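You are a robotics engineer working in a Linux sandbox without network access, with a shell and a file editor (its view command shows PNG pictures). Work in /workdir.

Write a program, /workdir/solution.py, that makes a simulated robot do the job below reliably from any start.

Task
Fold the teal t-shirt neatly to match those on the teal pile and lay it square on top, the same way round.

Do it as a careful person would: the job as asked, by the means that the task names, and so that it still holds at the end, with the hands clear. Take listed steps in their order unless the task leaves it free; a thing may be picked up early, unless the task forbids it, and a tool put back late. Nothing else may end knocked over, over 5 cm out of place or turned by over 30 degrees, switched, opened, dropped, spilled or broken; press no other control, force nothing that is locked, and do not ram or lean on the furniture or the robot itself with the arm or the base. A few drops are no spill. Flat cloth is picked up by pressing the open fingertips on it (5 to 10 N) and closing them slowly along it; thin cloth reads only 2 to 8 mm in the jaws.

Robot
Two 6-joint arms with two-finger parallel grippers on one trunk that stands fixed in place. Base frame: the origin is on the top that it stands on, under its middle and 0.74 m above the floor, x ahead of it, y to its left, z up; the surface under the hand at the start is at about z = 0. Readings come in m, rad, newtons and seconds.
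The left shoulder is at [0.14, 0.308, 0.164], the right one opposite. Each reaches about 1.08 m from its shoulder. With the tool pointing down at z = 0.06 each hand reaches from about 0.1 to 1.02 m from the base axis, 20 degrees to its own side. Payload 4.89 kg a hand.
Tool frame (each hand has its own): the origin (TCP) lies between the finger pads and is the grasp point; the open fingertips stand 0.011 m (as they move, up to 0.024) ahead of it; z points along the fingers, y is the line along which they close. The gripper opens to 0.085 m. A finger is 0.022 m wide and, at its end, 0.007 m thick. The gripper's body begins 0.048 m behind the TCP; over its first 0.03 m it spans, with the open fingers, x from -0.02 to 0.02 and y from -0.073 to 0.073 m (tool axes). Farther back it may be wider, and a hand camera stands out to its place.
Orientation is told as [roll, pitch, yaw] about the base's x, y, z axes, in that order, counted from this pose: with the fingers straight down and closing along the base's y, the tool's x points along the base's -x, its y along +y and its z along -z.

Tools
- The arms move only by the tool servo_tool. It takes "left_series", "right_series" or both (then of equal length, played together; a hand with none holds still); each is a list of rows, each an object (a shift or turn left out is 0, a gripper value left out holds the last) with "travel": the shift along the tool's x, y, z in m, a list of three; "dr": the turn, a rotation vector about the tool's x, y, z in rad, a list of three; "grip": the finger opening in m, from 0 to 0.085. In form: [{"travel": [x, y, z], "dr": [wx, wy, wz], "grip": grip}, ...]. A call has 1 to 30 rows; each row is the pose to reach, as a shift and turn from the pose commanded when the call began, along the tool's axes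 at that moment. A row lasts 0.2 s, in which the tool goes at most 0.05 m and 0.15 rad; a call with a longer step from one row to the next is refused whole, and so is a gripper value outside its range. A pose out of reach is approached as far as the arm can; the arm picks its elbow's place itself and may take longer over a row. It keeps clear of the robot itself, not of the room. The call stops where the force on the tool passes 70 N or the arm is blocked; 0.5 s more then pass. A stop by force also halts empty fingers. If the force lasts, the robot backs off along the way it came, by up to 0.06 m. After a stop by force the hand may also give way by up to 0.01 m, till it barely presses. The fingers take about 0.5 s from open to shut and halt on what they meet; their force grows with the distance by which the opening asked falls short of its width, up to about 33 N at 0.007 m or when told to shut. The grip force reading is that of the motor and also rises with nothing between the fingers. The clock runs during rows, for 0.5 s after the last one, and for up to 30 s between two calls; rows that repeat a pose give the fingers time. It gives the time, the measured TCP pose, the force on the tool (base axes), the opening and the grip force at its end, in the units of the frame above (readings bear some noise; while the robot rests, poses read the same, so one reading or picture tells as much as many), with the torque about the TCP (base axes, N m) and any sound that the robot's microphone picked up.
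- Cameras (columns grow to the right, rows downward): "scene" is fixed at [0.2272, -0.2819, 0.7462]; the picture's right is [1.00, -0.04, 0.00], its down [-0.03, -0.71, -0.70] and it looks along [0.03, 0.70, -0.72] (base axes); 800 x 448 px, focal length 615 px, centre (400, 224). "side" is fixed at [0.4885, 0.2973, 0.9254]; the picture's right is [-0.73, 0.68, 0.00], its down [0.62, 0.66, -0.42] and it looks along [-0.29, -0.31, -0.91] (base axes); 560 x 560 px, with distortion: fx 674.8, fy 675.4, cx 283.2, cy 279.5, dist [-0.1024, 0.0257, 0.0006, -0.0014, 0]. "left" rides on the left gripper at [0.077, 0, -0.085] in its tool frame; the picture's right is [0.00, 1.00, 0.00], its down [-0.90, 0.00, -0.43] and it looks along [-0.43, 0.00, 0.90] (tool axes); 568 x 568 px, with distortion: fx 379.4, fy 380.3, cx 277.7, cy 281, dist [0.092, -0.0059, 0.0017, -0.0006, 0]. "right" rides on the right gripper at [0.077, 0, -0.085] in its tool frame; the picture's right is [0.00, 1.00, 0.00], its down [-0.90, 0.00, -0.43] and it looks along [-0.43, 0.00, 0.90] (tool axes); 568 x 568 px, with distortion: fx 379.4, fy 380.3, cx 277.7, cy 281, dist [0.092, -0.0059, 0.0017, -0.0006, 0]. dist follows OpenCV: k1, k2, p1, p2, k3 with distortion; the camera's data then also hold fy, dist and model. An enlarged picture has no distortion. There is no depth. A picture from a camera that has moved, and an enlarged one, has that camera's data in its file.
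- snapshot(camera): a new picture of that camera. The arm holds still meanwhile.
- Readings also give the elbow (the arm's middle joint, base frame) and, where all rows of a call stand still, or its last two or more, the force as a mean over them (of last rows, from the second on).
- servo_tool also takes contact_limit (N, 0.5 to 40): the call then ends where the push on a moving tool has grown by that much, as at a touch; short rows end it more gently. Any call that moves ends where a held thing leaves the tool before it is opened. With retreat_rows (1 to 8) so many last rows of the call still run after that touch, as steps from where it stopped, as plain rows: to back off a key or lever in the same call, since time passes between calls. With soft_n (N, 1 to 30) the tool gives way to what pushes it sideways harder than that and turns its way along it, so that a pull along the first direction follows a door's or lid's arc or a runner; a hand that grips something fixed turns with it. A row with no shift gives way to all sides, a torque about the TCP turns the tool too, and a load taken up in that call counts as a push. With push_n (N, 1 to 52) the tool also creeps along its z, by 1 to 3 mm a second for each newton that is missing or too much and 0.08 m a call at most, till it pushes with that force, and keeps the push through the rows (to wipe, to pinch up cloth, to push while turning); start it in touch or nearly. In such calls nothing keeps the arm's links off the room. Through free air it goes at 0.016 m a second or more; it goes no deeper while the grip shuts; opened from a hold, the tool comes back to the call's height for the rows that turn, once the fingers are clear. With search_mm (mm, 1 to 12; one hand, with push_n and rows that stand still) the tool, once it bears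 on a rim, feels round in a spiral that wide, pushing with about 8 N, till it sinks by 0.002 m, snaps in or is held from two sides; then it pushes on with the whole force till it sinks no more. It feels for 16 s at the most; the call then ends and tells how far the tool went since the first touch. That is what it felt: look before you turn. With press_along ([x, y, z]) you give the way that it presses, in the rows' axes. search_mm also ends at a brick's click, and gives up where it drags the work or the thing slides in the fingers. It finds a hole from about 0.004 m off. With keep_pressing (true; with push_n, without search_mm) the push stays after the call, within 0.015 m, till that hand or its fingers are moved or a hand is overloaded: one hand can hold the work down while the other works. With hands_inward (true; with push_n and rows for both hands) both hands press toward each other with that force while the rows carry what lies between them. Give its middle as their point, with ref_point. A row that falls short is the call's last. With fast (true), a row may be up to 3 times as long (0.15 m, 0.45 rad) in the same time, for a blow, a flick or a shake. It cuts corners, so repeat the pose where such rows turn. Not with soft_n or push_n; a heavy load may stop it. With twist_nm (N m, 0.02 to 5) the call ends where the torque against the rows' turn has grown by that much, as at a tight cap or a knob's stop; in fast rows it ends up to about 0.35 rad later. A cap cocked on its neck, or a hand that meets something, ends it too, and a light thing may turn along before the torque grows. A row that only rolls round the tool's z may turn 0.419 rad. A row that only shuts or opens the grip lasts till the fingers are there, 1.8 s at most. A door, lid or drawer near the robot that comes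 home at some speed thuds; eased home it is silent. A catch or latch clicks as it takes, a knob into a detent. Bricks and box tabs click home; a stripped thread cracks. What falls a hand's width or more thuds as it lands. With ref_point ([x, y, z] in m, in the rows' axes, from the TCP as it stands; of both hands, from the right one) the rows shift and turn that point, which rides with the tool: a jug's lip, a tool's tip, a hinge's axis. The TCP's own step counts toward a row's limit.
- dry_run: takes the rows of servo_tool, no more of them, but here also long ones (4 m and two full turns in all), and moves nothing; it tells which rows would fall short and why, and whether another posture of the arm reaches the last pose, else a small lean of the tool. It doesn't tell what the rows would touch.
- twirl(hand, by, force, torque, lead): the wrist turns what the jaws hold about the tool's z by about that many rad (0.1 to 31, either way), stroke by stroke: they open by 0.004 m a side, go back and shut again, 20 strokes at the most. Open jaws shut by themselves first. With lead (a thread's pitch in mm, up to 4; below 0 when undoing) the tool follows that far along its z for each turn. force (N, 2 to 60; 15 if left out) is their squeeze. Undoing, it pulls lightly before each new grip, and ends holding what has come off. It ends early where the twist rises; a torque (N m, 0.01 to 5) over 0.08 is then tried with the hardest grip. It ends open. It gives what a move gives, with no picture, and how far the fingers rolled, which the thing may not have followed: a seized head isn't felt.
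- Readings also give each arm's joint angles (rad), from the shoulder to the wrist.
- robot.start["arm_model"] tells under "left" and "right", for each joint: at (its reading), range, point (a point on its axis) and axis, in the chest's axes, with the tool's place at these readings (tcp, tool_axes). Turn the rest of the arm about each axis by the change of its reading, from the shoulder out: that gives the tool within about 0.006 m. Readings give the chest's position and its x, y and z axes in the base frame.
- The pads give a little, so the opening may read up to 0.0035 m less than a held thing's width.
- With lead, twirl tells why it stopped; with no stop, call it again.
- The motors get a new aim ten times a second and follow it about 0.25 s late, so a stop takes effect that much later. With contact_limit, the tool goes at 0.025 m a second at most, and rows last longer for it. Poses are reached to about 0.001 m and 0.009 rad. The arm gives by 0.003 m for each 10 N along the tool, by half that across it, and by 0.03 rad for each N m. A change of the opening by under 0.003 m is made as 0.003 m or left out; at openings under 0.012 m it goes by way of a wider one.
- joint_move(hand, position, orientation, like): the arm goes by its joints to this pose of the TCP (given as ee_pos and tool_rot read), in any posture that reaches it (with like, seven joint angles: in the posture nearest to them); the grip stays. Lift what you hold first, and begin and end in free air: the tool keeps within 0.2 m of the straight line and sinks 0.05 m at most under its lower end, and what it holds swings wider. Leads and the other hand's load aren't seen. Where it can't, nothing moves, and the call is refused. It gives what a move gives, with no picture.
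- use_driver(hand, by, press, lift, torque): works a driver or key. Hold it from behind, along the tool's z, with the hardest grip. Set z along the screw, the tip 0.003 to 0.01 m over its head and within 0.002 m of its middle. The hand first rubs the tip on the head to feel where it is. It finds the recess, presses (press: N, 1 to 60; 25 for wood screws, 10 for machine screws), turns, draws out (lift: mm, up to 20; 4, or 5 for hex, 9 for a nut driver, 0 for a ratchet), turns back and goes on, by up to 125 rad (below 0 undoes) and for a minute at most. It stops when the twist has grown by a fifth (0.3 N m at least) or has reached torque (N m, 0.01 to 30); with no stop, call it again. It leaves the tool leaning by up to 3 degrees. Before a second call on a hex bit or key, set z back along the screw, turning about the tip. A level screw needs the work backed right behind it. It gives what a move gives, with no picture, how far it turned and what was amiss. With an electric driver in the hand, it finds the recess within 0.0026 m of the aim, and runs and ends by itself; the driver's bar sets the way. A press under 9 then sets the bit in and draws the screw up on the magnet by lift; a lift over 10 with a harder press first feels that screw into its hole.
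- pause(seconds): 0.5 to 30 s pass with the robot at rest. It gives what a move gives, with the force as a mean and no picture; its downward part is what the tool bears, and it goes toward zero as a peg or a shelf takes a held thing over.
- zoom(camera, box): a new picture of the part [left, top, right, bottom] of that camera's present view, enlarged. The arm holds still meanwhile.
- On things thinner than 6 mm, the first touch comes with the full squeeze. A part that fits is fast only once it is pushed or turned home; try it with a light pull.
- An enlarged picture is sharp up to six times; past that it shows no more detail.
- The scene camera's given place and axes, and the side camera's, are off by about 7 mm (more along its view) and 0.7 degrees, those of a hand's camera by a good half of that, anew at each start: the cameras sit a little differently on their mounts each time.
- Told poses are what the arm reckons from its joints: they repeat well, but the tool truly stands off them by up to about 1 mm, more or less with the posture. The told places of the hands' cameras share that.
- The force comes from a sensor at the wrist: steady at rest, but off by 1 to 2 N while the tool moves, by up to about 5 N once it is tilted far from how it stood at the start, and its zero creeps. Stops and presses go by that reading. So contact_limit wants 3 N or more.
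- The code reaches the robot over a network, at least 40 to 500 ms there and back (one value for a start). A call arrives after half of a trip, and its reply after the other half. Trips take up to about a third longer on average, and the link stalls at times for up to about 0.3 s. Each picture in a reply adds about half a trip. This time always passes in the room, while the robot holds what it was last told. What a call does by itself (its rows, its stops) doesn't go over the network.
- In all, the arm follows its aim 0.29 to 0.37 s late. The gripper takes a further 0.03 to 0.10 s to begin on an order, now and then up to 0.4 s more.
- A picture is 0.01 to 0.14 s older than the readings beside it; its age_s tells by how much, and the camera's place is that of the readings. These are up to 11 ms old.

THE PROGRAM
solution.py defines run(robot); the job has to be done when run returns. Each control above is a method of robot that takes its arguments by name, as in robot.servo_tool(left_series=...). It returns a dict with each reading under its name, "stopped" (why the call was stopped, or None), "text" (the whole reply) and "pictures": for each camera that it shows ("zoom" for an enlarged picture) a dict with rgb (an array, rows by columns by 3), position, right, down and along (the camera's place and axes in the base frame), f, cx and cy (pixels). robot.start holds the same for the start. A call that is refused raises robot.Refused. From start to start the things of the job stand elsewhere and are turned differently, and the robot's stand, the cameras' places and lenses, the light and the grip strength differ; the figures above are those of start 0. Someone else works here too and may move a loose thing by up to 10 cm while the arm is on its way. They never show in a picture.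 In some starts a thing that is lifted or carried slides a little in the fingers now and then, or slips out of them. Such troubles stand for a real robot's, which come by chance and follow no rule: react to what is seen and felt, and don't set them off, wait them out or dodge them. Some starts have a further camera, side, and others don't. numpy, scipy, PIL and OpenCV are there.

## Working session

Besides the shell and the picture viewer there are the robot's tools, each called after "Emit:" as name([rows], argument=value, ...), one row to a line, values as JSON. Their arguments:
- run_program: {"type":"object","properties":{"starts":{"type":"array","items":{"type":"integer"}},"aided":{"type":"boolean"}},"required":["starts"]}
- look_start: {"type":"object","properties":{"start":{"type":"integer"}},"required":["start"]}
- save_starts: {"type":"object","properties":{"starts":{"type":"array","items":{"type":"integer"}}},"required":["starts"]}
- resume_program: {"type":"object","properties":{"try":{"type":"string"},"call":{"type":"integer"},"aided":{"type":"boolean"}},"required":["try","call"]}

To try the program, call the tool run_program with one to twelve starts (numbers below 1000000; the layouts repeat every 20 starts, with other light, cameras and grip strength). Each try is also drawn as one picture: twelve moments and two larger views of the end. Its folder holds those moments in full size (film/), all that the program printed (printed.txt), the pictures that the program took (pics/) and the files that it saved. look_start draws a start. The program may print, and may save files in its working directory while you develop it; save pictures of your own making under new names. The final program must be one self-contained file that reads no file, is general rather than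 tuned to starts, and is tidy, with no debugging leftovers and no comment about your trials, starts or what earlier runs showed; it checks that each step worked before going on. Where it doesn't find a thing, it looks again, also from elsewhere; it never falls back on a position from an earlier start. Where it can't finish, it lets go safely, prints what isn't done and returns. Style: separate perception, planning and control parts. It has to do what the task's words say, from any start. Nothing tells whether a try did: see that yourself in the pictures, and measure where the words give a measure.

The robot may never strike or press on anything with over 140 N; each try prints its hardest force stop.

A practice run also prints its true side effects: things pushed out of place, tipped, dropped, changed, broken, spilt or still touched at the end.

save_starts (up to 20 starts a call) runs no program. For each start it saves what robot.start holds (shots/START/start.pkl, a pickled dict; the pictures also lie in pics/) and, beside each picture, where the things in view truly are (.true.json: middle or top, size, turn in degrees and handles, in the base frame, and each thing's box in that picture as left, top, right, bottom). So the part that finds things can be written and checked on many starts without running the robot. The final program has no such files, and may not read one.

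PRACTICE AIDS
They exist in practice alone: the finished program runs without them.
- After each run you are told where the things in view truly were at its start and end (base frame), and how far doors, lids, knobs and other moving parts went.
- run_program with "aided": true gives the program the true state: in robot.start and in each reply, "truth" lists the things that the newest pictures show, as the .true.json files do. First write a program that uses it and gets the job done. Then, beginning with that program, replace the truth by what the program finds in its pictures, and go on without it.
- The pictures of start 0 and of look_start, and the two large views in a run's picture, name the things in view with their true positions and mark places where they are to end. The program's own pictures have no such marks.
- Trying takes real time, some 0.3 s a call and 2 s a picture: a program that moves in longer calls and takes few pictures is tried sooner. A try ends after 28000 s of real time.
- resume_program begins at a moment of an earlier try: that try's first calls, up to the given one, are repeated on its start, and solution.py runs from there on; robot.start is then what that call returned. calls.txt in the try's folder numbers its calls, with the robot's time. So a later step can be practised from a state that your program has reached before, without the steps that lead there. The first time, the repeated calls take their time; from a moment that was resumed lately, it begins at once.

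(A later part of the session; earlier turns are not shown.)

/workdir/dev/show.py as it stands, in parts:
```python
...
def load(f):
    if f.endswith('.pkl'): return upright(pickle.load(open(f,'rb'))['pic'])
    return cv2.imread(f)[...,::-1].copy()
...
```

```bash
cd /workdir; cat dev/fake.py dev/spy.py dev/allfake.sh dev/piled.py dev/show.py dev/dbg.py dev/expv.py; ls runs | tail -15; ls shots | head -50 | tr '\n' ' '
```

```text
"""kinematic stand-in for the robot with drawn pictures of an ideal shirt"""
import sys,os,pickle,json,glob,numpy as np,cv2
sys.path[:0]=['/workdir/dev','/workdir/dev/src']
from shapes import *
from motion import tcp_to_tips
class Refused(Exception): pass
PILES={0:(0.231,-0.193,-65),1:(0.285,-0.275,-70),2:(0.359,-0.25,-118),3:(0.276,-0.252,-80),4:(0.31,-0.231,-91),5:(0.302,-0.407,-94),6:(0.297,-0.156,-64),7:(0.317,-0.326,-72),8:(0.22,-0.18,-93),9:(0.318,-0.351,-117),10:(0.216,-0.146,-84),11:(0.292,-0.238,-99),12:(0.34,-0.42,-95),13:(0.281,-0.236,-66),14:(0.304,-0.284,-109),15:(0.185,-0.202,-68),16:(0.3,-0.27,-90),17:(0.22,-0.141,-107),18:(0.422,-0.403,-62),19:(0.267,-0.168,-83)}
class Fake:
    Refused=Refused; fake=True
    def __init__(s,k):
        s.k=k; s.start=pickle.load(open(f'/workdir/shots/{k}/start.pkl','rb')); s.t=0
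        s.p={h:np.array(s.start[h+'_ee_pos']) for h in HANDS}; s.R={h:tool_axes(s.start[h+'_tool_rot']) for h in HANDS}; s.o={h:.085 for h in HANDS}
        s.heap=None
        for f in glob.glob(f'/workdir/shots/{k}/pics/*.true.json'):
            for t in json.load(open(f))['things']:
                if t['name']=='teal t-shirt': s.heap=t
        s.released={}
    def servo_tool(s,left_series=None,right_series=None,fast=False,**k):
        for h,rows in(('left',left_series),('right',right_series)):
            if rows is None: continue
            assert len(rows)<=30; n=len(rows); p0,R0=s.p[h],s.R[h]
            for r in rows[:12 if 'contact_limit' in k else None]:
                p=p0+R0@r['travel']; R=R0@Rotation.from_rotvec(r['dr']).as_matrix(); m=3 if fast else 1
                assert np.linalg.norm(p-s.p[h])<=0.05*m and Rotation.from_matrix(s.R[h].T@R).magnitude()<=0.15*m
                if s.o[h]==0 and r.get('grip',0)>0: s.released[h]=s.p[h]+0.024*s.R[h][:,2]
                s.p[h],s.R[h]=p,R; s.o[h]=r.get('grip',s.o[h])
        s.t+=0.2*n+0.8
        r={'stopped':'contact' if 'contact_limit' in k else None,'text':'','time':round(s.t,1)}
        for h in HANDS:
            r[h+'_ee_pos']=s.p[h].tolist(); r[h+'_tool_rot']=Rotation.from_matrix(s.R[h]@TOOL_DOWN).as_euler('xyz').tolist()
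            r[h+'_opening']=max(0.004,round(s.o[h],3)); r[h+'_contact_force']=[0,0,0]
        return r
    def dry_run(s,**k): return {'text':'every row is in reach'}
    def shape(s):
        tips={h:(s.p[h]+0.024*s.R[h][:,2])[:2] for h in HANDS}; t=s.tag; w=FOLDED[0]/2
        if t in('shirt0','aside','cal') or not s.job.planner.pile:
            if s.heap: c,S=np.array(s.heap['centre'][:2]),np.array(s.heap['own_corners'][3][:2])
            else: c,S=np.array([.3,.15]),np.array([.25,.29])
            a=heading(S-c); return [c+(np.linalg.norm(S-c)+0.013 if i==0 else 0.09)*direction(a+i*np.pi/6) for i in range(12)]
        if t=='tail': return tips['right']+np.array([[.01,.40],[.07,.3],[.08,.1],[-.08,.1],[-.06,.32]])
        if t=='diag':
            S1,H2=s.released['right'][:2],tips['left']; a=heading(H2-S1)-np.arctan2(.17+.26,.45-.125)
            P=Placement(S1+(-0.222,0.114),0.77)
            return P.world([(-.273,.112),(-.163,.045)]+COLLAR+SLEEVE+FLANK[:2])
        if t in('pile','piled','oblique'): return [(9,9),(9.1,9),(9,9.1)]
        g=s.job.planner.layout() if not hasattr(s,'g') else s.g; s.g=g
        if t=='shirt1': return g.world([(-w,.028)]+COLLAR+SLEEVE+FLANK[:2]+[(-w,LENGTH)])
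        L=LENGTH if t=='shirt2' else 0.24
        return g.world([(-w,.02),(-.058,0),(.058,0),(w,.02),(w,L),(-w,L)])
    def snapshot(s,camera):
        p=dict(s.start['pictures'][camera]); R=s.R[camera]
        p.update(position=s.p[camera]+R@(.077,0,-.085),right=R@(0,1,0),down=R@(-.903,0,-.43),along=R@(-.43,0,.903)); im=np.zeros((568,568,3),np.uint8); im[:]=(170,160,130); p['rgb']=im
        v=View(p)
        def draw(poly,z,col): poly=traced(list(poly)+[poly[0]]); cv2.fillPoly(im,[np.int32(v.project(np.c_[poly,np.full(len(poly),z)])*16)],col,shift=4)
        x,y,a=PILES[s.k]; P=Placement((x,y),np.radians(a-90))
        draw(P.world(rectangle((.2,.232))),.035,(30,110,105)); draw(P.world(rectangle((.08,.05))+(0,.07)),.035,(200,200,190))
        if s.tag not in('pile','piled'): draw(np.array(s.shape()),.005,(30,110,105))
        return {'pictures':{camera:p}}
PILES.update({12:(0.341,-0.41,-103),16:(0.285,-0.274,-64),8:(0.22,-0.18,-100)})
if __name__=='__main__':
    import importlib; m=importlib.import_module(sys.argv[1])
    for k in map(int,sys.argv[2:]):
        os.system(f'rm -rf /tmp/f_start{k}'); os.makedirs(f'/tmp/f_start{k}'); os.chdir(f'/tmp/f_start{k}'); m.run(Fake(k))
"""development wrapper round the robot: logs calls to log.txt, keeps the truth, pickles pictures"""
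import time,os,pickle,numpy as np
def log(*w):
    with open('log.txt','a') as f: print(*[np.round(x,3).tolist() if isinstance(x,(np.ndarray,float,np.floating)) else x for x in w],file=f)
class Spy:
    def __init__(s,robot):
        s.r=robot; s.start=robot.start; s.Refused=robot.Refused; s.n=0; s.t=robot.start.get('time',0); s.truth=robot.start.get('truth'); s.tag='pic'
        s.k=int(os.getcwd().split('start')[-1].split('_')[0]); s.last=robot.start
    def shirt(s):
        for t in s.truth or []:
            if t['name']=='teal t-shirt': return t
    def __getattr__(s,name):
        def f(**k):
            t=time.time(); s.n+=1
            if getattr(s.r,'fake',None) is True: s.r.tag=s.tag
            r=getattr(s.r,name)(**k)
            if r.get('truth'): s.truth=r['truth']
            msg=f"[{s.n} {name[:5]}] {time.time()-t:.0f}s"
            if 'left_ee_pos' in r:
                n=len(k.get('left_series') or k.get('right_series') or [])
                msg+=f" n{n} sim {r['time']-s.t:.1f} t={r['time']} "+' '.join(f"{h[0]} {np.round(r[h+'_ee_pos'],3).tolist()} {np.round(r[h+'_tool_rot'],1).tolist()} F{r[h+'_contact_force']} o{r[h+'_opening']}" for h in('left','right')).replace(', ',',')
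                s.t=r['time']; s.last=r
                if r['stopped']: msg+='\n     !! STOP '+r['stopped'][:160]
                for l in r['text'].split('\n'):
                    if 'out of reach' in l or 'sound' in l or 'heard' in l: msg+='\n     !! '+l[:200]
            if name=='dry_run': msg+=' '+r['text'][:200].replace('\n',' | ')
            for c,p in r.get('pictures',{}).items():
                pickle.dump({'pic':p,'truth':r.get('truth'),'reading':{a:b for a,b in s.last.items() if a not in('pictures',)}},open(f'{s.n:03d}_{s.tag}.pkl','wb')); msg+=f' {s.tag}'
                sh=s.shirt()
                if sh and r.get('truth'): msg+=' '+str({a:b for a,b in sh.items() if a not in('name','box','corners')}).replace(', ',',').replace("'",'')
            log(msg)
            return r
        return f
#!/bin/bash
# allfake.sh module starts...
m=$1; shift; cd /workdir/dev
printf "%s\n" "$@" | OMP_NUM_THREADS=1 xargs -P2 -n1 python fake.py $m >/dev/null
for k in "$@"; do echo "== $k $(grep -E '^  plan' /tmp/f_start$k/log.txt | awk '$6<0.012 || $2=="hang" || $4>60 {printf "%s:%s/%s", $2,$4,$6; for(i=7;i<=NF-2;i++) printf "%s",$i; printf " "}') $(tail -1 /tmp/f_start$k/log.txt | cut -c1-80)"; grep why /tmp/f_start$k/log.txt | cut -c7-190 | head -${WHY:-4}; done
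"""piled.py N files: top-down view in the true pile's frame (collar up), with its outline and +-2.5 cm"""
import sys,pickle,cv2,numpy as np,re,os
sys.path[:0]=['/workdir/dev','/workdir/dev/src']
from shapes import *
from tops import montage
from fake import PILES
PILES.update({12:(0.341,-0.41,-103),16:(0.285,-0.274,-64)})
def img(f,z=0.055,c=0.0009):
    d=pickle.load(open(f,'rb')); k=int(re.search(r'start(\d+)',f).group(1)); x,y,a=PILES[k%20]
    for t in d['truth'] or []:
        if t['name'].startswith('folded') and t['centre'][2]>0.02: x,y,a=*t['centre'][:2],t['yaw']
    P=Placement((x,y),np.radians(a-90)); u,dd=np.meshgrid(np.arange(-.16,.16,c),np.arange(-.175,.175,c))
    W=P.world(np.stack([u,dd],-1)); px=View(d['pic']).project(np.dstack([W,np.full_like(u,z)])).astype(np.float32)
    im=cv2.remap(d['pic']['rgb'],px[...,0],px[...,1],cv2.INTER_CUBIC); I=lambda p:(int((p[0]+.16)/c),int((p[1]+.175)/c))
    cv2.rectangle(im,I((-.1075,-.122)),I((.1075,.122)),(255,255,0),1)
    lab=f.replace('runs/','').replace('start','s').replace('.pkl','')
    for s in d['truth'] or []:
        if s['name']=='teal t-shirt':
            for q in s['own_corners']+[s['neck'],s['centre']]: cv2.circle(im,I(P.local(q[:2])),3,(255,0,0),1)
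            lab+=' z%.3f'%s['top_z']
    cv2.putText(im,lab,(3,14),0,0.45,(255,0,0),1); return im
if __name__=='__main__': montage([img(f) for f in sys.argv[2:]],int(sys.argv[1]))
import sys,pickle,cv2,numpy as np,glob,os
def upright(p):
    im=p['rgb']; r,d=p['right'],p['down']
    if abs(p['along'][2])<0.8 and d[2]>0.3: im=im[::-1,::-1]
    return np.ascontiguousarray(im)
def load(f):
    if f.endswith('.pkl'): return upright(pickle.load(open(f,'rb'))['pic'])
    return cv2.imread(f)[...,::-1].copy()
if __name__=='__main__':
    h=int(sys.argv[1]); n=int(sys.argv[2]); ims=[]
    for f in sys.argv[3:]:
        im=load(f); im=cv2.resize(im,(int(im.shape[1]*h/im.shape[0]),h),interpolation=cv2.INTER_AREA)
        cv2.putText(im,f.replace('runs/','').replace('start','s').replace('.pkl','').replace('.png',''),(3,14),0,0.45,(255,0,0),1); ims.append(im)
    rows=[np.hstack(ims[i:i+n]) for i in range(0,len(ims),n)]; W=max(r.shape[1] for r in rows)
    cv2.imwrite('/workdir/dev/v.png',np.vstack([np.pad(r,((0,0),(0,W-r.shape[1]),(0,0))) for r in rows])[...,::-1])
from motion import *
def explain(cell,plan,lim=0.012,out=print):
    P={h:np.vstack([p.poses[h] for p in plan.pieces]) for h in HANDS}
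    E={h:cell.arms[h].solve(P[h]) for h in HANDS}
    for h,o in(HANDS,HANDS[::-1]):
        room,ends=cell.margins(h,P[h],np.zeros(len(P[h]))); b=cell.between(ends,E[o][2]); rad=Arm.RADII
        worst=np.minimum(room,b); bad=np.where(worst<lim)[0]
        for grp in np.split(bad,np.where(np.diff(bad)>1)[0]+1):
            if not len(grp): continue
            i=grp[worst[grp].argmin()]
            g=segment_gaps(ends[0,i,4:,None],ends[1,i,4:,None],E[o][2][0,i,None],E[o][2][1,i,None])-rad[4:,None]-rad-cell.KEEP_OUT
            a,c=np.unravel_index(g.argmin(),g.shape)
            out('      why',h,'%d-%d/%d'%(grp[0],grp[-1],len(room)),np.round(P[h][i],2),'room %.3f slack %.2f wall %.3f between %.3f (%d,%d)'%(room[i],E[h][1][i],(cell.wall-ends[:,i,:,0].max(0)-rad).min(),b[i],a+4,c),np.round(E[h][0][i],2))
"""verbose planning: explains every candidate of the builders named in $B"""
from common import *
import itertools
orig=planner.Planner.choose
def choose(self,build,*choices,**k):
    if build.__qualname__.split('.')[1] in os.environ.get('B','').split(','):
        R=[(self.cell.plan(build(Moves(self.cell,self.poses,k.get('first')),*c)),c) for c in itertools.product(*choices)]
        for p,c in sorted(R,key=lambda r:r[0].cost)[:int(os.environ.get('N',4))]:
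            print('cand',c,'cost %.0f margin %.3f'%(p.cost,p.margin)); explain(self.cell,p,float(os.environ.get('LIM',0.012)),lambda *w:print(*w))
    return orig(self,build,*choices,**k)
planner.Planner.choose=choose
def run(robot):
    j,s=begin(robot,{})
    guarded(j,j.work)
012_start112
012_start115
012_start116
013_start200
013_start201
013_start202
013_start203
013_start205
013_start207
013_start208
013_start209
013_start210
013_start212
013_start215
013_start216
0 1 10 11 12 13 14 15 16 17 18 19 2 3 4 5 6 7 8 9 
```

```bash
cd /workdir; cat runs/013_start216/log.txt | cut -c1-220 | tail -50; ls runs/013_start216 runs/013_start203; cat runs/013_start203/log.txt | cut -c1-220 | tail -40
```

```text
  # mismatch left 0.0
[76 snaps] 2s near {centre: [0.41,0.105,0.006],top_z: 0.032,own_corners: [[0.286,0.346,0.002],[0.509,0.336,0.008],[0.395,0.002,0.015],[0.204,0.019,0.001]],lies_open: 0.73,neck: [0.435,-0.11,0.002]}
  # mismatch right 0.0
[77 servo] 6s n4 sim 2.7 t=164.9 l [0.255,0.315,0.03] [0.1,0.6,-1.6] F[-1.6,1.1,0.4] o0.0402 r [0.197,0.018,0.027] [-0.1,0.0,1.6] F[-0.3,0.2,1.2] o0.041
[78 servo] 56s n21 sim 5.1 t=170.0 l [0.394,0.325,0.038] [-0.2,0.1,-1.6] F[0.2,0.9,0.6] o0.002 r [0.468,-0.004,0.035] [0.3,-0.0,1.6] F[-1.5,-0.1,2.2] o0.0031
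[79 servo] 23s n7 sim 2.4 t=172.4 l [0.441,0.325,0.094] [0.0,0.1,-1.6] F[-0.3,0.2,-0.2] o0.041 r [0.516,-0.004,0.09] [0.0,0.0,1.6] F[-0.4,0.0,-0.2] o0.0402
[80 dry_r] 2s every row is in reach
[81 servo] 2s n7 sim 2.9 t=175.3 l [0.467,0.123,0.417] [0.0,0.1,-0.0] F[0.3,0.7,0.1] o0.085 r [0.342,-0.255,0.41] [0.0,0.2,0.3] F[-0.4,-0.6,0.4] o0.085
[82 snaps] 2s pile {centre: [0.44,0.103,0.008],top_z: 0.032,own_corners: [[0.373,0.347,0.01],[0.506,0.332,0.007],[0.408,0.001,0.015],[0.474,0.0,0.023]],lies_open: 0.52,neck: [0.432,-0.111,0.002]}
  # pile [0.287, -0.274] -63.435 0.891
[83 snaps] 1s shirt2 {centre: [0.44,0.103,0.008],top_z: 0.032,own_corners: [[0.373,0.347,0.01],[0.506,0.332,0.007],[0.408,0.001,0.015],[0.474,0.0,0.023]],lies_open: 0.52,neck: [0.432,-0.111,0.002]}
  # box 2 [0.442, 0.116] 1.591 0.906 [0.215, 0.473] True
  # strip [0.441, 0.116] 1.615 0.202 [0.102, 0.237] [-0.099, 0.235]
  plan fold cost 138 margin 0.007 [0.8, 0.2, -1, 0, 0] cpu 25.3
[84 dry_r] 5s every row is in reach
[85 dry_r] 1s every row is in reach
[86 servo] 3s n8 sim 9.0 t=184.3 l [0.499,0.355,0.134] [-0.1,0.0,0.0] F[0.3,0.5,0.1] o0.0402 r [0.338,0.339,0.134] [-0.1,-0.3,0.8] F[0.0,0.7,0.2] o0.0406
[87 snaps] 1s near {centre: [0.44,0.103,0.008],top_z: 0.032,own_corners: [[0.373,0.347,0.01],[0.506,0.332,0.007],[0.408,0.001,0.015],[0.474,0.0,0.023]],lies_open: 0.52,neck: [0.432,-0.111,0.002]}
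  # mismatch left 0.0
[88 snaps] 1s near {centre: [0.44,0.103,0.008],top_z: 0.032,own_corners: [[0.373,0.347,0.01],[0.506,0.332,0.007],[0.408,0.001,0.015],[0.474,0.0,0.023]],lies_open: 0.52,neck: [0.432,-0.111,0.002]}
  # mismatch right 0.0
[89 servo] 6s n4 sim 2.6 t=186.9 l [0.502,0.356,0.029] [-0.1,0.1,0.0] F[0.6,0.5,0.5] o0.0402 r [0.34,0.341,0.028] [-0.1,-0.2,0.8] F[0.2,-0.2,0.9] o0.0406
[90 servo] 33s n11 sim 3.1 t=190.0 l [0.503,0.338,0.028] [-0.2,0.1,0.0] F[0.4,1.9,6.1] o0.0031 r [0.351,0.328,0.028] [-0.2,-0.3,0.8] F[-1.6,2.3,9.2] o0.0043
[91 servo] 45s n15 sim 4.0 t=194.0 l [0.521,-0.073,0.043] [0.2,-0.1,0.0] F[-0.8,-0.3,0.4] o0.0027 r [0.367,-0.089,0.043] [0.1,-0.6,0.8] F[0.0,1.0,-0.4] o0.0039
[92 servo] 22s n7 sim 2.4 t=196.4 l [0.523,-0.121,0.098] [-0.0,-0.1,0.0] F[-0.4,-0.4,-0.2] o0.0406 r [0.369,-0.137,0.099] [0.0,-0.5,0.8] F[1.0,1.1,-0.5] o0.0406
[93 servo] 3s n8 sim 2.7 t=199.1 l [0.476,-0.003,0.415] [0.0,0.1,0.0] F[0.4,0.3,-0.2] o0.085 r [0.342,-0.254,0.41] [-0.0,0.2,0.4] F[-0.9,-0.9,0.4] o0.085
[94 snaps] 2s pile {centre: [0.444,0.012,0.013],top_z: 0.046,own_corners: [[0.394,-0.114,0.009],[0.529,-0.072,0.016],[0.407,0.001,0.012],[0.474,0.001,0.021]],lies_open: 0.27,neck: [0.432,-0.111,0.002]}
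  # pile [0.287, -0.275] -63.435 0.887
[95 snaps] 2s shirt3 {centre: [0.444,0.012,0.013],top_z: 0.046,own_corners: [[0.394,-0.114,0.009],[0.529,-0.072,0.016],[0.407,0.001,0.012],[0.474,0.001,0.021]],lies_open: 0.27,neck: [0.432,-0.111,0.002]}
  # box 3 [0.441, 0.004] 1.628 0.891 [0.216, 0.241] True
  # packet [0.445, 0.004] 1.581 0.206
  plan lay cost 57 margin 0.019 [0.0, (0.6, 0.45), 1, 0.6] cpu 33.6
   pitches l[-0.7,-0.6] r[-0.2]
[96 dry_r] 7s every row is in reach
[97 dry_r] 2s every row is in reach
[98 dry_r] 1s every row is in reach
[99 servo] 3s n9 sim 12.5 t=211.6 l [0.36,-0.092,0.129] [0.1,-0.7,0.0] F[-3.4,-1.0,-0.1] o0.0729 r [0.522,-0.09,0.126] [0.1,-0.2,0.0] F[0.3,-0.2,0.3] o0.0733
[100 snaps] 2s near {centre: [0.444,0.012,0.013],top_z: 0.046,own_corners: [[0.394,-0.114,0.009],[0.529,-0.072,0.016],[0.407,0.001,0.012],[0.474,0.001,0.021]],lies_open: 0.27,neck: [0.432,-0.111,0.002]}
  # mismatch left 0.078
[101 snaps] 2s near {centre: [0.444,0.012,0.013],top_z: 0.046,own_corners: [[0.394,-0.114,0.009],[0.529,-0.072,0.016],[0.407,0.001,0.012],[0.474,0.001,0.021]],lies_open: 0.27,neck: [0.432,-0.111,0.002]}
  # mismatch right 0.0
[102 servo] 9s n4 sim 2.7 t=214.3 l [0.36,-0.093,0.027] [0.1,-0.6,0.0] F[-3.6,-0.4,9.5] o0.0733 r [0.522,-0.09,0.021] [0.1,-0.2,0.0] F[0.3,-0.2,3.3] o0.0733
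[103 servo] 60s n11 sim 3.8 t=218.1 l [0.353,-0.064,0.034] [0.3,-0.6,0.0] F[-2.0,-4.5,7.8] o0.0062 r [0.519,-0.06,0.031] [0.3,-0.2,0.0] F[-0.1,1.3,7.8] o0.0074
[104 servo] 32s n10 sim 3.0 t=221.1 l [0.35,0.089,0.234] [0.0,-0.6,0.0] F[-2.5,-1.1,-0.6] o0.0047 r [0.519,0.091,0.232] [-0.0,-0.2,0.0] F[0.5,0.5,-0.4] o0.0066
[105 snaps] 3s lifted {centre: [0.446,0.09,0.127],top_z: 0.247,own_corners: [[0.382,0.079,0.218],[0.527,0.092,0.22],[0.409,0.074,0.131],[0.473,0.105,0.136]],lies_open: 0.08,neck: [0.429,0.071,0.223]}
[106 snaps] 4s lifted {centre: [0.446,0.096,0.127],top_z: 0.248,own_corners: [[0.382,0.079,0.218],[0.527,0.091,0.22],[0.409,0.079,0.13],[0.473,0.109,0.137]],lies_open: 0.09,neck: [0.429,0.071,0.223]}
[107 servo] 34s n15 sim 4.8 t=225.9 l [0.163,-0.234,0.248] [-0.6,-0.6,-1.1] F[0.5,0.4,1.1] o0.0043 r [0.239,-0.384,0.253] [-0.6,-0.2,-1.1] F[-0.1,-1.1,0.6] o0.0066
ABORT out of time
[108 snaps] 3s fail {centre: [0.193,-0.329,0.147],top_z: 0.264,own_corners: [[0.154,-0.266,0.242],[0.237,-0.396,0.241],[0.161,-0.303,0.149],[0.214,-0.346,0.155]],lies_open: 0.08,neck: [0.174,-0.311,0.249]}
[109 snaps] 3s fail {centre: [0.192,-0.329,0.147],top_z: 0.264,own_corners: [[0.154,-0.266,0.242],[0.237,-0.396,0.241],[0.16,-0.304,0.149],[0.213,-0.346,0.155]],lies_open: 0.08,neck: [0.174,-0.311,0.249]}
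runs/013_start203:
002_cal.pkl
003_cal.pkl
005_cal.pkl
006_cal.pkl
008_cal.pkl
009_cal.pkl
011_pile.pkl
012_shirt0.pkl
014_aside.pkl
021_tail.pkl
022_fail.pkl
023_fail.pkl
calls.txt
film
film.png
log.txt
pics
printed.txt
solution.py

runs/013_start216:
002_cal.pkl
003_cal.pkl
005_cal.pkl
006_cal.pkl
008_cal.pkl
009_cal.pkl
011_pile.pkl
012_shirt0.pkl
014_aside.pkl
021_tail.pkl
028_diag.pkl
033_near.pkl
042_pile.pkl
043_shirt1.pkl
045_near.pkl
048_near.pkl
056_pile.pkl
057_shirt1.pkl
059_near.pkl
062_near.pkl
070_pile.pkl
071_shirt1.pkl
075_near.pkl
076_near.pkl
082_pile.pkl
083_shirt2.pkl
087_near.pkl
088_near.pkl
094_pile.pkl
095_shirt3.pkl
100_near.pkl
101_near.pkl
105_lifted.pkl
106_lifted.pkl
108_fail.pkl
109_fail.pkl
calls.txt
film
film.png
log.txt
pics
printed.txt
solution.py
start 203 {'setbacks': 0, 'tmax': 225, 'lax': 1.6} 02:23:33
wall 0.632
[1 servo] 7s n5 sim 2.0 t=2.0 l [0.474,0.253,0.208] [0.0,0.1,0.9] F[-0.4,0.7,-0.3] o0.085 r [0.474,-0.147,0.208] [0.0,0.1,0.9] F[0.0,-0.1,0.3] o0.085
[2 snaps] 4s cal {centre: [0.242,0.289,0.026],top_z: 0.08,own_corners: [[0.183,0.288,0.006],[0.225,0.322,0.002],[0.239,0.254,0.001],[0.295,0.425,0.007]],lies_open: 0.21,neck: [0.294,0.31,0.002]}
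[3 snaps] 3s cal {centre: [0.242,0.289,0.026],top_z: 0.08,own_corners: [[0.183,0.288,0.006],[0.225,0.322,0.002],[0.239,0.254,0.001],[0.295,0.425,0.007]],lies_open: 0.21,neck: [0.294,0.31,0.002]}
[4 servo] 5s n4 sim 2.5 t=4.5 l [0.509,0.2,0.464] [0.0,-0.0,0.0] F[-0.3,0.3,-0.6] o0.085 r [0.509,-0.2,0.465] [0.0,0.0,0.0] F[-0.1,0.0,0.4] o0.085
[5 snaps] 2s cal {centre: [0.242,0.289,0.026],top_z: 0.08,own_corners: [[0.183,0.288,0.006],[0.225,0.322,0.002],[0.239,0.254,0.001],[0.295,0.425,0.007]],lies_open: 0.21,neck: [0.294,0.31,0.002]}
[6 snaps] 2s cal {centre: [0.242,0.289,0.026],top_z: 0.08,own_corners: [[0.183,0.288,0.006],[0.225,0.322,0.002],[0.239,0.254,0.001],[0.295,0.425,0.007]],lies_open: 0.21,neck: [0.294,0.31,0.002]}
[7 servo] 2s n4 sim 2.5 t=7.0 l [0.474,0.147,0.268] [0.0,0.1,-0.9] F[-0.5,-0.4,-0.5] o0.085 r [0.474,-0.253,0.268] [0.0,0.1,-0.9] F[0.1,0.4,0.2] o0.085
[8 snaps] 1s cal {centre: [0.242,0.289,0.026],top_z: 0.08,own_corners: [[0.183,0.288,0.006],[0.225,0.322,0.002],[0.239,0.254,0.001],[0.295,0.425,0.007]],lies_open: 0.21,neck: [0.294,0.31,0.002]}
[9 snaps] 1s cal {centre: [0.242,0.289,0.026],top_z: 0.08,own_corners: [[0.183,0.288,0.006],[0.225,0.322,0.002],[0.239,0.254,0.001],[0.295,0.425,0.007]],lies_open: 0.21,neck: [0.294,0.31,0.002]}
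calibration 424 419 0.0011935226567496315
  # offsets [4.302, -0.47, -0.976, 1.701, 1.554, 11.761] [0.639, 0.178, -0.49, -1.451, 1.654, 2.579]
[10 servo] 3s n4 sim 3.3 t=10.3 l [0.418,0.2,0.562] [0.0,0.2,-0.0] F[-0.5,-0.6,-0.6] o0.085 r [0.383,-0.275,0.563] [0.0,0.2,0.0] F[-0.1,0.2,0.1] o0.085
[11 snaps] 2s pile {centre: [0.242,0.289,0.026],top_z: 0.08,own_corners: [[0.183,0.288,0.006],[0.225,0.322,0.002],[0.239,0.254,0.001],[0.295,0.425,0.007]],lies_open: 0.21,neck: [0.294,0.31,0.002]}
  # pile [0.279, -0.252] -82.875 0.884
[12 snaps] 1s shirt0 {centre: [0.242,0.289,0.026],top_z: 0.08,own_corners: [[0.183,0.288,0.006],[0.225,0.322,0.002],[0.239,0.254,0.001],[0.295,0.425,0.007]],lies_open: 0.21,neck: [0.294,0.31,0.002]}
  # box 0 [0.232, 0.299] 2.104 0.705 [0.23, 0.211] False
  # side -1 False [0.262, 0.38, 0.764, 0.385, 0.122]
[13 servo] 3s n5 sim 3.4 t=13.7 l [0.302,0.489,0.434] [0.0,-0.1,-0.7] F[0.2,1.0,-0.7] o0.085 r [0.338,-0.251,0.413] [-0.0,0.2,0.0] F[0.2,0.2,0.9] o0.085
[14 snaps] 1s aside {centre: [0.242,0.289,0.026],top_z: 0.08,own_corners: [[0.183,0.288,0.006],[0.225,0.322,0.002],[0.239,0.254,0.001],[0.295,0.425,0.007]],lies_open: 0.21,neck: [0.294,0.31,0.002]}
  plan hang cost 117 margin 0.004 [0.28, 1.121] cpu 5.1
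[15 dry_r] 2s every row is in reach
[16 dry_r] 1s every row is in reach
[17 servo] 6s n18 sim 7.7 t=21.4 l [0.003,0.84,0.463] [0.0,-1.2,1.8] F[1.5,1.0,-1.4] o0.085 r [0.264,0.394,0.132] [-0.1,-1.1,1.1] F[-1.6,-0.6,-0.7] o0.0495
[18 servo] 40s n4 sim 1.7 t=23.1 l [0.002,0.842,0.464] [0.0,-1.0,1.8] F[1.5,0.7,-0.9] o0.085 r [0.266,0.399,0.029] [-0.1,-0.7,1.1] F[-1.5,-0.3,-0.2] o0.0495
[19 servo] 108s n11 sim 3.0 t=26.1 l [0.001,0.844,0.465] [-0.0,-0.6,1.8] F[0.8,0.3,-0.9] o0.085 r [0.286,0.387,0.039] [-0.2,-0.7,1.1] F[-1.7,-0.4,-0.7] o0.0031
[20 servo] 174s n29 sim 6.8 t=32.9 l [0.486,0.207,0.363] [0.0,0.2,-0.4] F[0.5,0.6,-0.6] o0.085 r [0.418,-0.1,0.384] [-0.2,-0.6,0.4] F[-1.2,0.6,-0.8] o0.0031
[21 snaps] 5s tail {centre: [0.392,-0.109,0.221],top_z: 0.385,own_corners: [[0.38,-0.058,0.182],[0.364,-0.06,0.082],[0.363,-0.123,0.011],[0.451,-0.098,0.365]],lies_open: 0.1,neck: [0.436,-0.114,0.11]}
  # SETBACK no corner trails on the table
ABORT too many setbacks
[22 snaps] 5s fail {centre: [0.395,-0.108,0.221],top_z: 0.386,own_corners: [[0.379,-0.053,0.183],[0.364,-0.05,0.083],[0.371,-0.134,0.009],[0.451,-0.098,0.365]],lies_open: 0.11,neck: [0.444,-0.114,0.111]}
[23 snaps] 5s fail {centre: [0.392,-0.108,0.221],top_z: 0.386,own_corners: [[0.378,-0.056,0.182],[0.364,-0.057,0.083],[0.365,-0.125,0.01],[0.451,-0.098,0.365]],lies_open: 0.11,neck: [0.437,-0.114,0.111]}
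```

```bash
cd /workdir; python - <<'E'
import pickle,glob
for f in sorted(glob.glob('runs/013_start216/*.pkl'))[-10:]:
    d=pickle.load(open(f,'rb'))
    print(f[-16:],[(t['name'],t['centre'],t.get('yaw')) for t in d['truth'] if 'fold' in t['name'] or 'pile' in t['name']])
E
cat runs/013_start216/printed.txt | tail; python dev/show.py 400 3 runs/013_start216/{094_pile,095_shirt3,100_near,101_near,105_lifted,106_lifted}.pkl
```

```text
216/087_near.pkl []
216/088_near.pkl []
216/094_pile.pkl [('folded teal t-shirt', [0.285, -0.274, 0.031], -64.0), ('folded teal t-shirt', [0.298, -0.276, 0.01], -66.0)]
6/095_shirt3.pkl [('folded teal t-shirt', [0.285, -0.274, 0.031], -64.0), ('folded teal t-shirt', [0.298, -0.276, 0.01], -66.0)]
216/100_near.pkl [('folded teal t-shirt', [0.285, -0.274, 0.031], -64.0), ('folded teal t-shirt', [0.298, -0.276, 0.01], -66.0)]
216/101_near.pkl [('folded teal t-shirt', [0.285, -0.274, 0.031], -64.0), ('folded teal t-shirt', [0.298, -0.276, 0.01], -66.0)]
6/105_lifted.pkl [('folded teal t-shirt', [0.311, -0.219, 0.031], -51.0), ('folded teal t-shirt', [0.322, -0.218, 0.01], -53.0)]
6/106_lifted.pkl [('folded teal t-shirt', [0.311, -0.219, 0.031], -51.0), ('folded teal t-shirt', [0.322, -0.218, 0.01], -53.0)]
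216/108_fail.pkl [('folded teal t-shirt', [0.311, -0.219, 0.031], -51.0), ('folded teal t-shirt', [0.322, -0.218, 0.01], -53.0)]
216/109_fail.pkl [('folded teal t-shirt', [0.311, -0.219, 0.031], -51.0), ('folded teal t-shirt', [0.322, -0.218, 0.01], -53.0)]
abort out of time
```

View /workdir/dev/v.png

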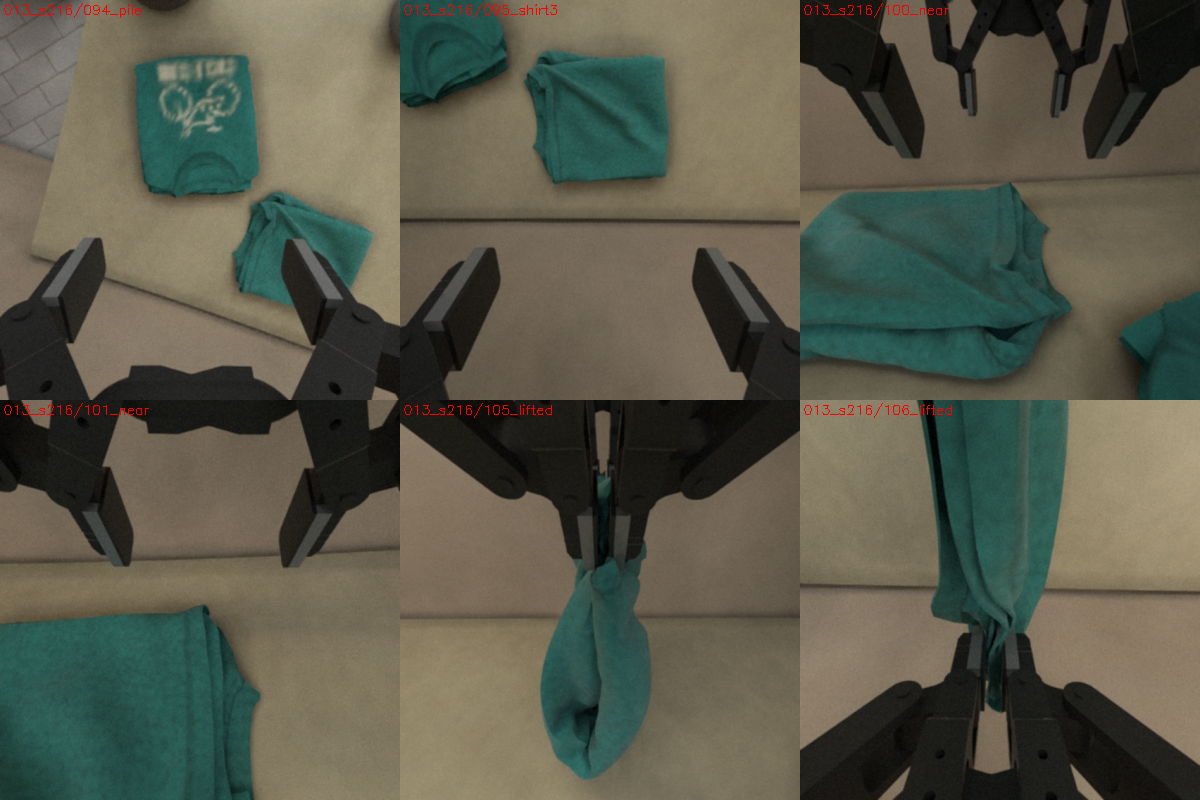

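```bash
cd /workdir; python dev/piled.py 3 runs/013_start2{01,02,07,09,12,15}/*piled.pkl
```

```text
(no output)
```

View /workdir/dev/v.png

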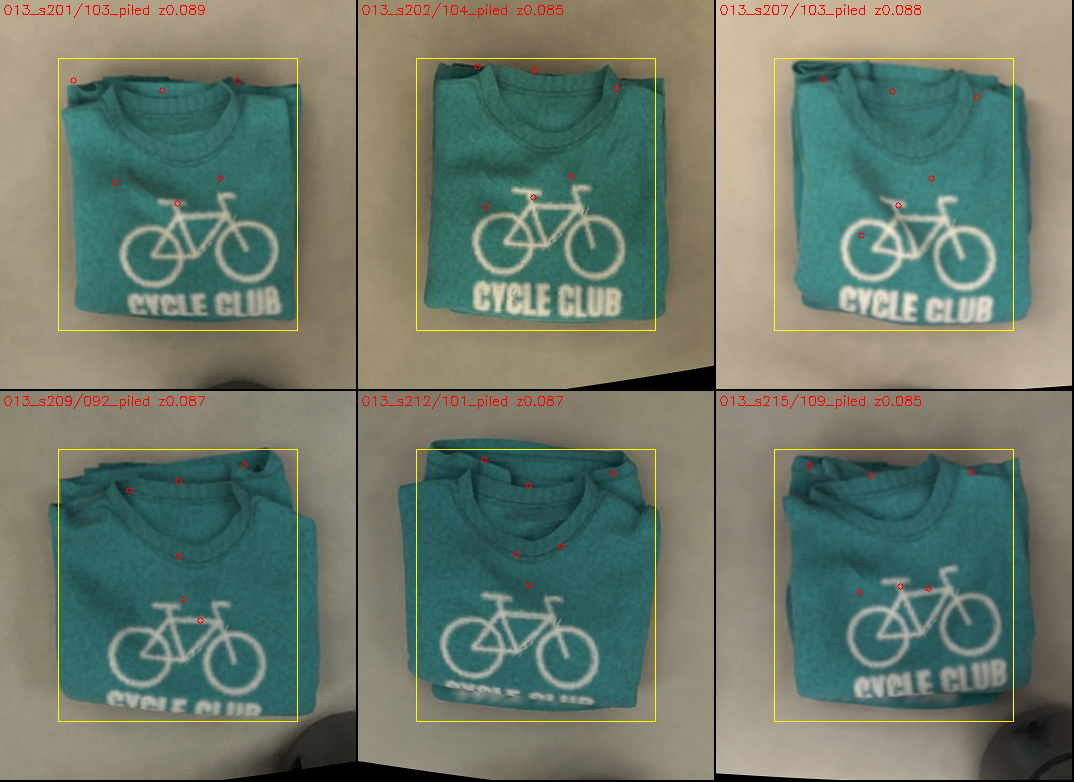

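View /workdir/runs/013_start202/film.png

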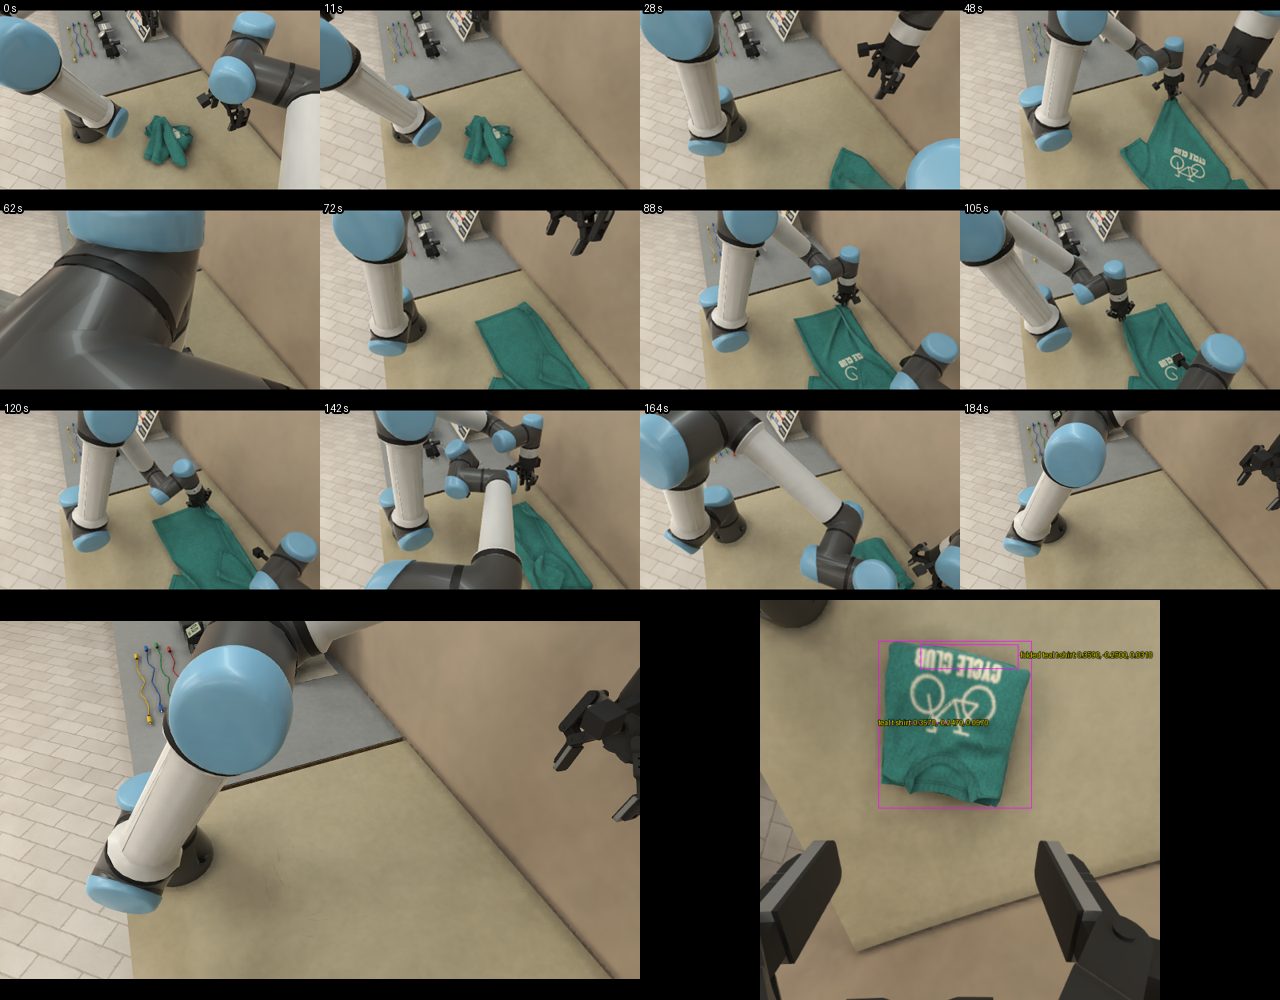

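```bash
cd /workdir; cat dev/tops4.py | head -30; python dev/tops4.py 3 runs/013_start2{01,02,07,09,12,15}/*shirt3.pkl; for k in 01 02 07 09 12 15; do echo == $k; grep -E "# strip|# packet|box 3|plan lay cost.*\(0|plan fold" runs/013_start2$k/log.txt | cut -c1-150; grep -E "shirt2|shirt3|piled" runs/013_start2$k/log.txt | cut -c14-230; done
```

```text
import sys; sys.path[:0]=['/workdir/dev']
from tops import *
def crop(f):
    d=pickle.load(open(f,'rb')); c=[s for s in d['truth'] if s['name']=='teal t-shirt'][0]['centre']
    return topimg(f,0.001,(c[0]-0.15,c[1]-0.17),(c[0]+0.15,c[1]+0.17),0.012)
montage([crop(f) for f in sys.argv[2:]],int(sys.argv[1]))
== 01
  plan fold cost 24 margin 0.021 [0.25, 1, 0] cpu 19.3
  # strip [0.499, 0.112] 1.599 0.201 [0.101, 0.239] [-0.108, 0.233]
  plan fold cost 50 margin 0.019 [0, 0.45, -1, 0, 0] cpu 24.2
  # box 3 [0.504, -0.0] 1.62 0.911 [0.213, 0.246] True
  # packet [0.502, -0.001] 1.631 0.205
  plan lay cost 50 margin 0.012 [0.0, (0.6, 0.45), 1, 0.4] cpu 31.5
 shirt2 {centre: [0.496,0.097,0.008],top_z: 0.028,own_corners: [[0.406,0.345,0.017],[0.547,0.341,0.008],[0.445,-0.032,0.011],[0.543,-0.015,0.018]],lies_open: 0.52,neck: [0.499,-0.115,0.002]}
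 shirt3 {centre: [0.499,0.01,0.013],top_z: 0.044,own_corners: [[0.413,-0.102,0.017],[0.559,-0.09,0.018],[0.444,-0.033,0.008],[0.541,-0.014,0.017]],lies_open: 0.27,neck: [0.498,-0.115,0.002]}
s piled {centre: [0.277,-0.278,0.058],top_z: 0.089,own_corners: [[0.349,-0.152,0.063],[0.399,-0.291,0.049],[0.276,-0.219,0.066],[0.312,-0.306,0.051]],lies_open: 0.25,neck: [0.368,-0.23,0.048]}
== 02
  plan fold cost 19 margin 0.015 [0.45, 1, 1] cpu 13.8
  # strip [0.528, 0.12] 1.595 0.212 [0.107, 0.237] [-0.102, 0.239]
  plan fold cost 34 margin 0.028 [0, 0.45, -1, 0, 0] cpu 14.6
  # box 3 [0.533, 0.008] 1.607 0.888 [0.226, 0.248] True
  # packet [0.527, 0.008] 1.556 0.216
  plan lay cost 37 margin 0.023 [0.0, (0.4, 0.45), 1, 0.4] cpu 22.2
 shirt2 {centre: [0.524,0.108,0.007],top_z: 0.031,own_corners: [[0.469,0.349,0.01],[0.59,0.347,0.008],[0.478,0.009,0.012],[0.564,-0.006,0.012]],lies_open: 0.55,neck: [0.525,-0.107,0.002]}
 shirt3 {centre: [0.524,0.02,0.012],top_z: 0.037,own_corners: [[0.474,-0.094,0.007],[0.602,-0.077,0.019],[0.476,0.011,0.008],[0.562,-0.003,0.012]],lies_open: 0.28,neck: [0.523,-0.105,0.002]}
s piled {centre: [0.357,-0.247,0.057],top_z: 0.085,own_corners: [[0.485,-0.258,0.059],[0.409,-0.359,0.048],[0.371,-0.205,0.067],[0.358,-0.286,0.052]],lies_open: 0.27,neck: [0.458,-0.301,0.048]}
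== 07
  plan fold cost 18 margin 0.016 [0.45, 1, 0] cpu 18.0
  # strip [0.531, 0.115] 1.651 0.21 [0.105, 0.238] [-0.099, 0.238]
  plan fold cost 36 margin 0.027 [0, 0.45, -1, 0, 0] cpu 23.1
  # box 3 [0.54, 0.001] 1.659 0.898 [0.228, 0.245] True
  # packet [0.535, 0.001] 1.607 0.22
  plan lay cost 60 margin 0.012 [0.0, (0.6, 0.45), 1, 0.6] cpu 30.9
 shirt2 {centre: [0.526,0.101,0.007],top_z: 0.03,own_corners: [[0.449,0.338,0.01],[0.571,0.335,0.006],[0.482,-0.004,0.012],[0.57,-0.008,0.015]],lies_open: 0.54,neck: [0.537,-0.117,0.008]}
 shirt3 {centre: [0.531,0.013,0.013],top_z: 0.04,own_corners: [[0.477,-0.107,0.014],[0.612,-0.075,0.015],[0.479,-0.001,0.009],[0.569,-0.005,0.013]],lies_open: 0.28,neck: [0.534,-0.113,0.008]}
s piled {centre: [0.309,-0.333,0.057],top_z: 0.088,own_corners: [[0.396,-0.234,0.066],[0.423,-0.371,0.05],[0.273,-0.31,0.074],[0.341,-0.354,0.051]],lies_open: 0.26,neck: [0.405,-0.296,0.049]}
== 09
  plan fold cost 19 margin 0.023 [0.45, 1, 0] cpu 9.7
  # strip [0.483, 0.096] 1.438 0.213 [0.102, 0.226] [-0.104, 0.241]
  plan fold cost 36 margin 0.024 [0, 0.45, -1, 0, 0] cpu 14.8
  # box 3 [0.464, -0.016] 1.53 0.881 [0.235, 0.247] True
  # packet [0.467, -0.017] 1.473 0.224
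  plan lay cost 44 margin 0.023 [0.0, (0.4, 0.45), 1, 0.6] cpu 22.8
 shirt2 {centre: [0.48,0.08,0.009],top_z: 0.034,own_corners: [[0.47,0.313,0.019],[0.583,0.308,0.005],[0.457,-0.018,0.005],[0.46,-0.039,0.025]],lies_open: 0.54,neck: [0.464,-0.129,0.003]}
 shirt3 {centre: [0.467,-0.006,0.013],top_z: 0.041,own_corners: [[0.414,-0.101,0.007],[0.528,-0.119,0.012],[0.457,-0.017,0.005],[0.459,-0.038,0.023]],lies_open: 0.29,neck: [0.463,-0.131,0.002]}
 piled {centre: [0.304,-0.35,0.057],top_z: 0.087,own_corners: [[0.414,-0.351,0.055],[0.388,-0.454,0.052],[0.281,-0.355,0.069],[0.341,-0.363,0.046]],lies_open: 0.29,neck: [0.401,-0.394,0.057]}
== 12
  plan fold cost 33 margin 0.029 [0.25, 1, 0] cpu 16.6
  # strip [0.464, 0.113] 1.6 0.205 [0.097, 0.225] [-0.101, 0.234]
  plan fold cost 88 margin 0.022 [0.8, 0.2, -1, 0, 0] cpu 21.4
  # box 3 [0.464, -0.0] 1.715 0.866 [0.235, 0.229] True
  # packet [0.467, 0.0] 1.649 0.216
  plan lay cost 56 margin 0.019 [0.0, (0.4, 0.15), 1, 0.4] cpu 28.8
 shirt2 {centre: [0.461,0.092,0.01],top_z: 0.04,own_corners: [[0.416,0.324,0.007],[0.532,0.332,0.012],[0.449,-0.042,0.007],[0.504,-0.039,0.021]],lies_open: 0.52,neck: [0.472,-0.107,0.002]}
 shirt3 {centre: [0.463,0.005,0.015],top_z: 0.048,own_corners: [[0.43,-0.112,0.008],[0.551,-0.076,0.012],[0.449,-0.043,0.006],[0.503,-0.039,0.021]],lies_open: 0.27,neck: [0.472,-0.108,0.002]}
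s piled {centre: [0.342,-0.404,0.058],top_z: 0.087,own_corners: [[0.462,-0.391,0.054],[0.423,-0.501,0.052],[0.372,-0.399,0.062],[0.37,-0.44,0.046]],lies_open: 0.28,neck: [0.43,-0.424,0.055]}
== 15
  plan fold cost 14 margin 0.024 [0.45, 1, 0] cpu 15.4
  # strip [0.521, 0.112] 1.679 0.213 [0.108, 0.244] [-0.112, 0.236]
  plan fold cost 29 margin 0.024 [0, 0.45, -1, 0, 0] cpu 16.2
  # box 3 [0.529, 0.001] 1.718 0.922 [0.223, 0.249] True
  # packet [0.53, 0.001] 1.724 0.22
  plan lay cost 53 margin 0.014 [0.0, (0.4, 0.45), 1, 0.4] cpu 23.7
 shirt2 {centre: [0.52,0.098,0.008],top_z: 0.028,own_corners: [[0.414,0.341,0.016],[0.566,0.342,0.009],[0.493,-0.026,0.011],[0.562,0.006,0.016]],lies_open: 0.55,neck: [0.534,-0.114,0.002]}
 shirt3 {centre: [0.528,0.012,0.013],top_z: 0.039,own_corners: [[0.458,-0.113,0.012],[0.613,-0.078,0.019],[0.491,-0.024,0.009],[0.559,0.008,0.016]],lies_open: 0.29,neck: [0.532,-0.113,0.002]}
s piled {centre: [0.186,-0.208,0.057],top_z: 0.085,own_corners: [[0.257,-0.091,0.056],[0.306,-0.229,0.049],[0.168,-0.176,0.06],[0.194,-0.232,0.047]],lies_open: 0.26,neck: [0.269,-0.146,0.065]}
```

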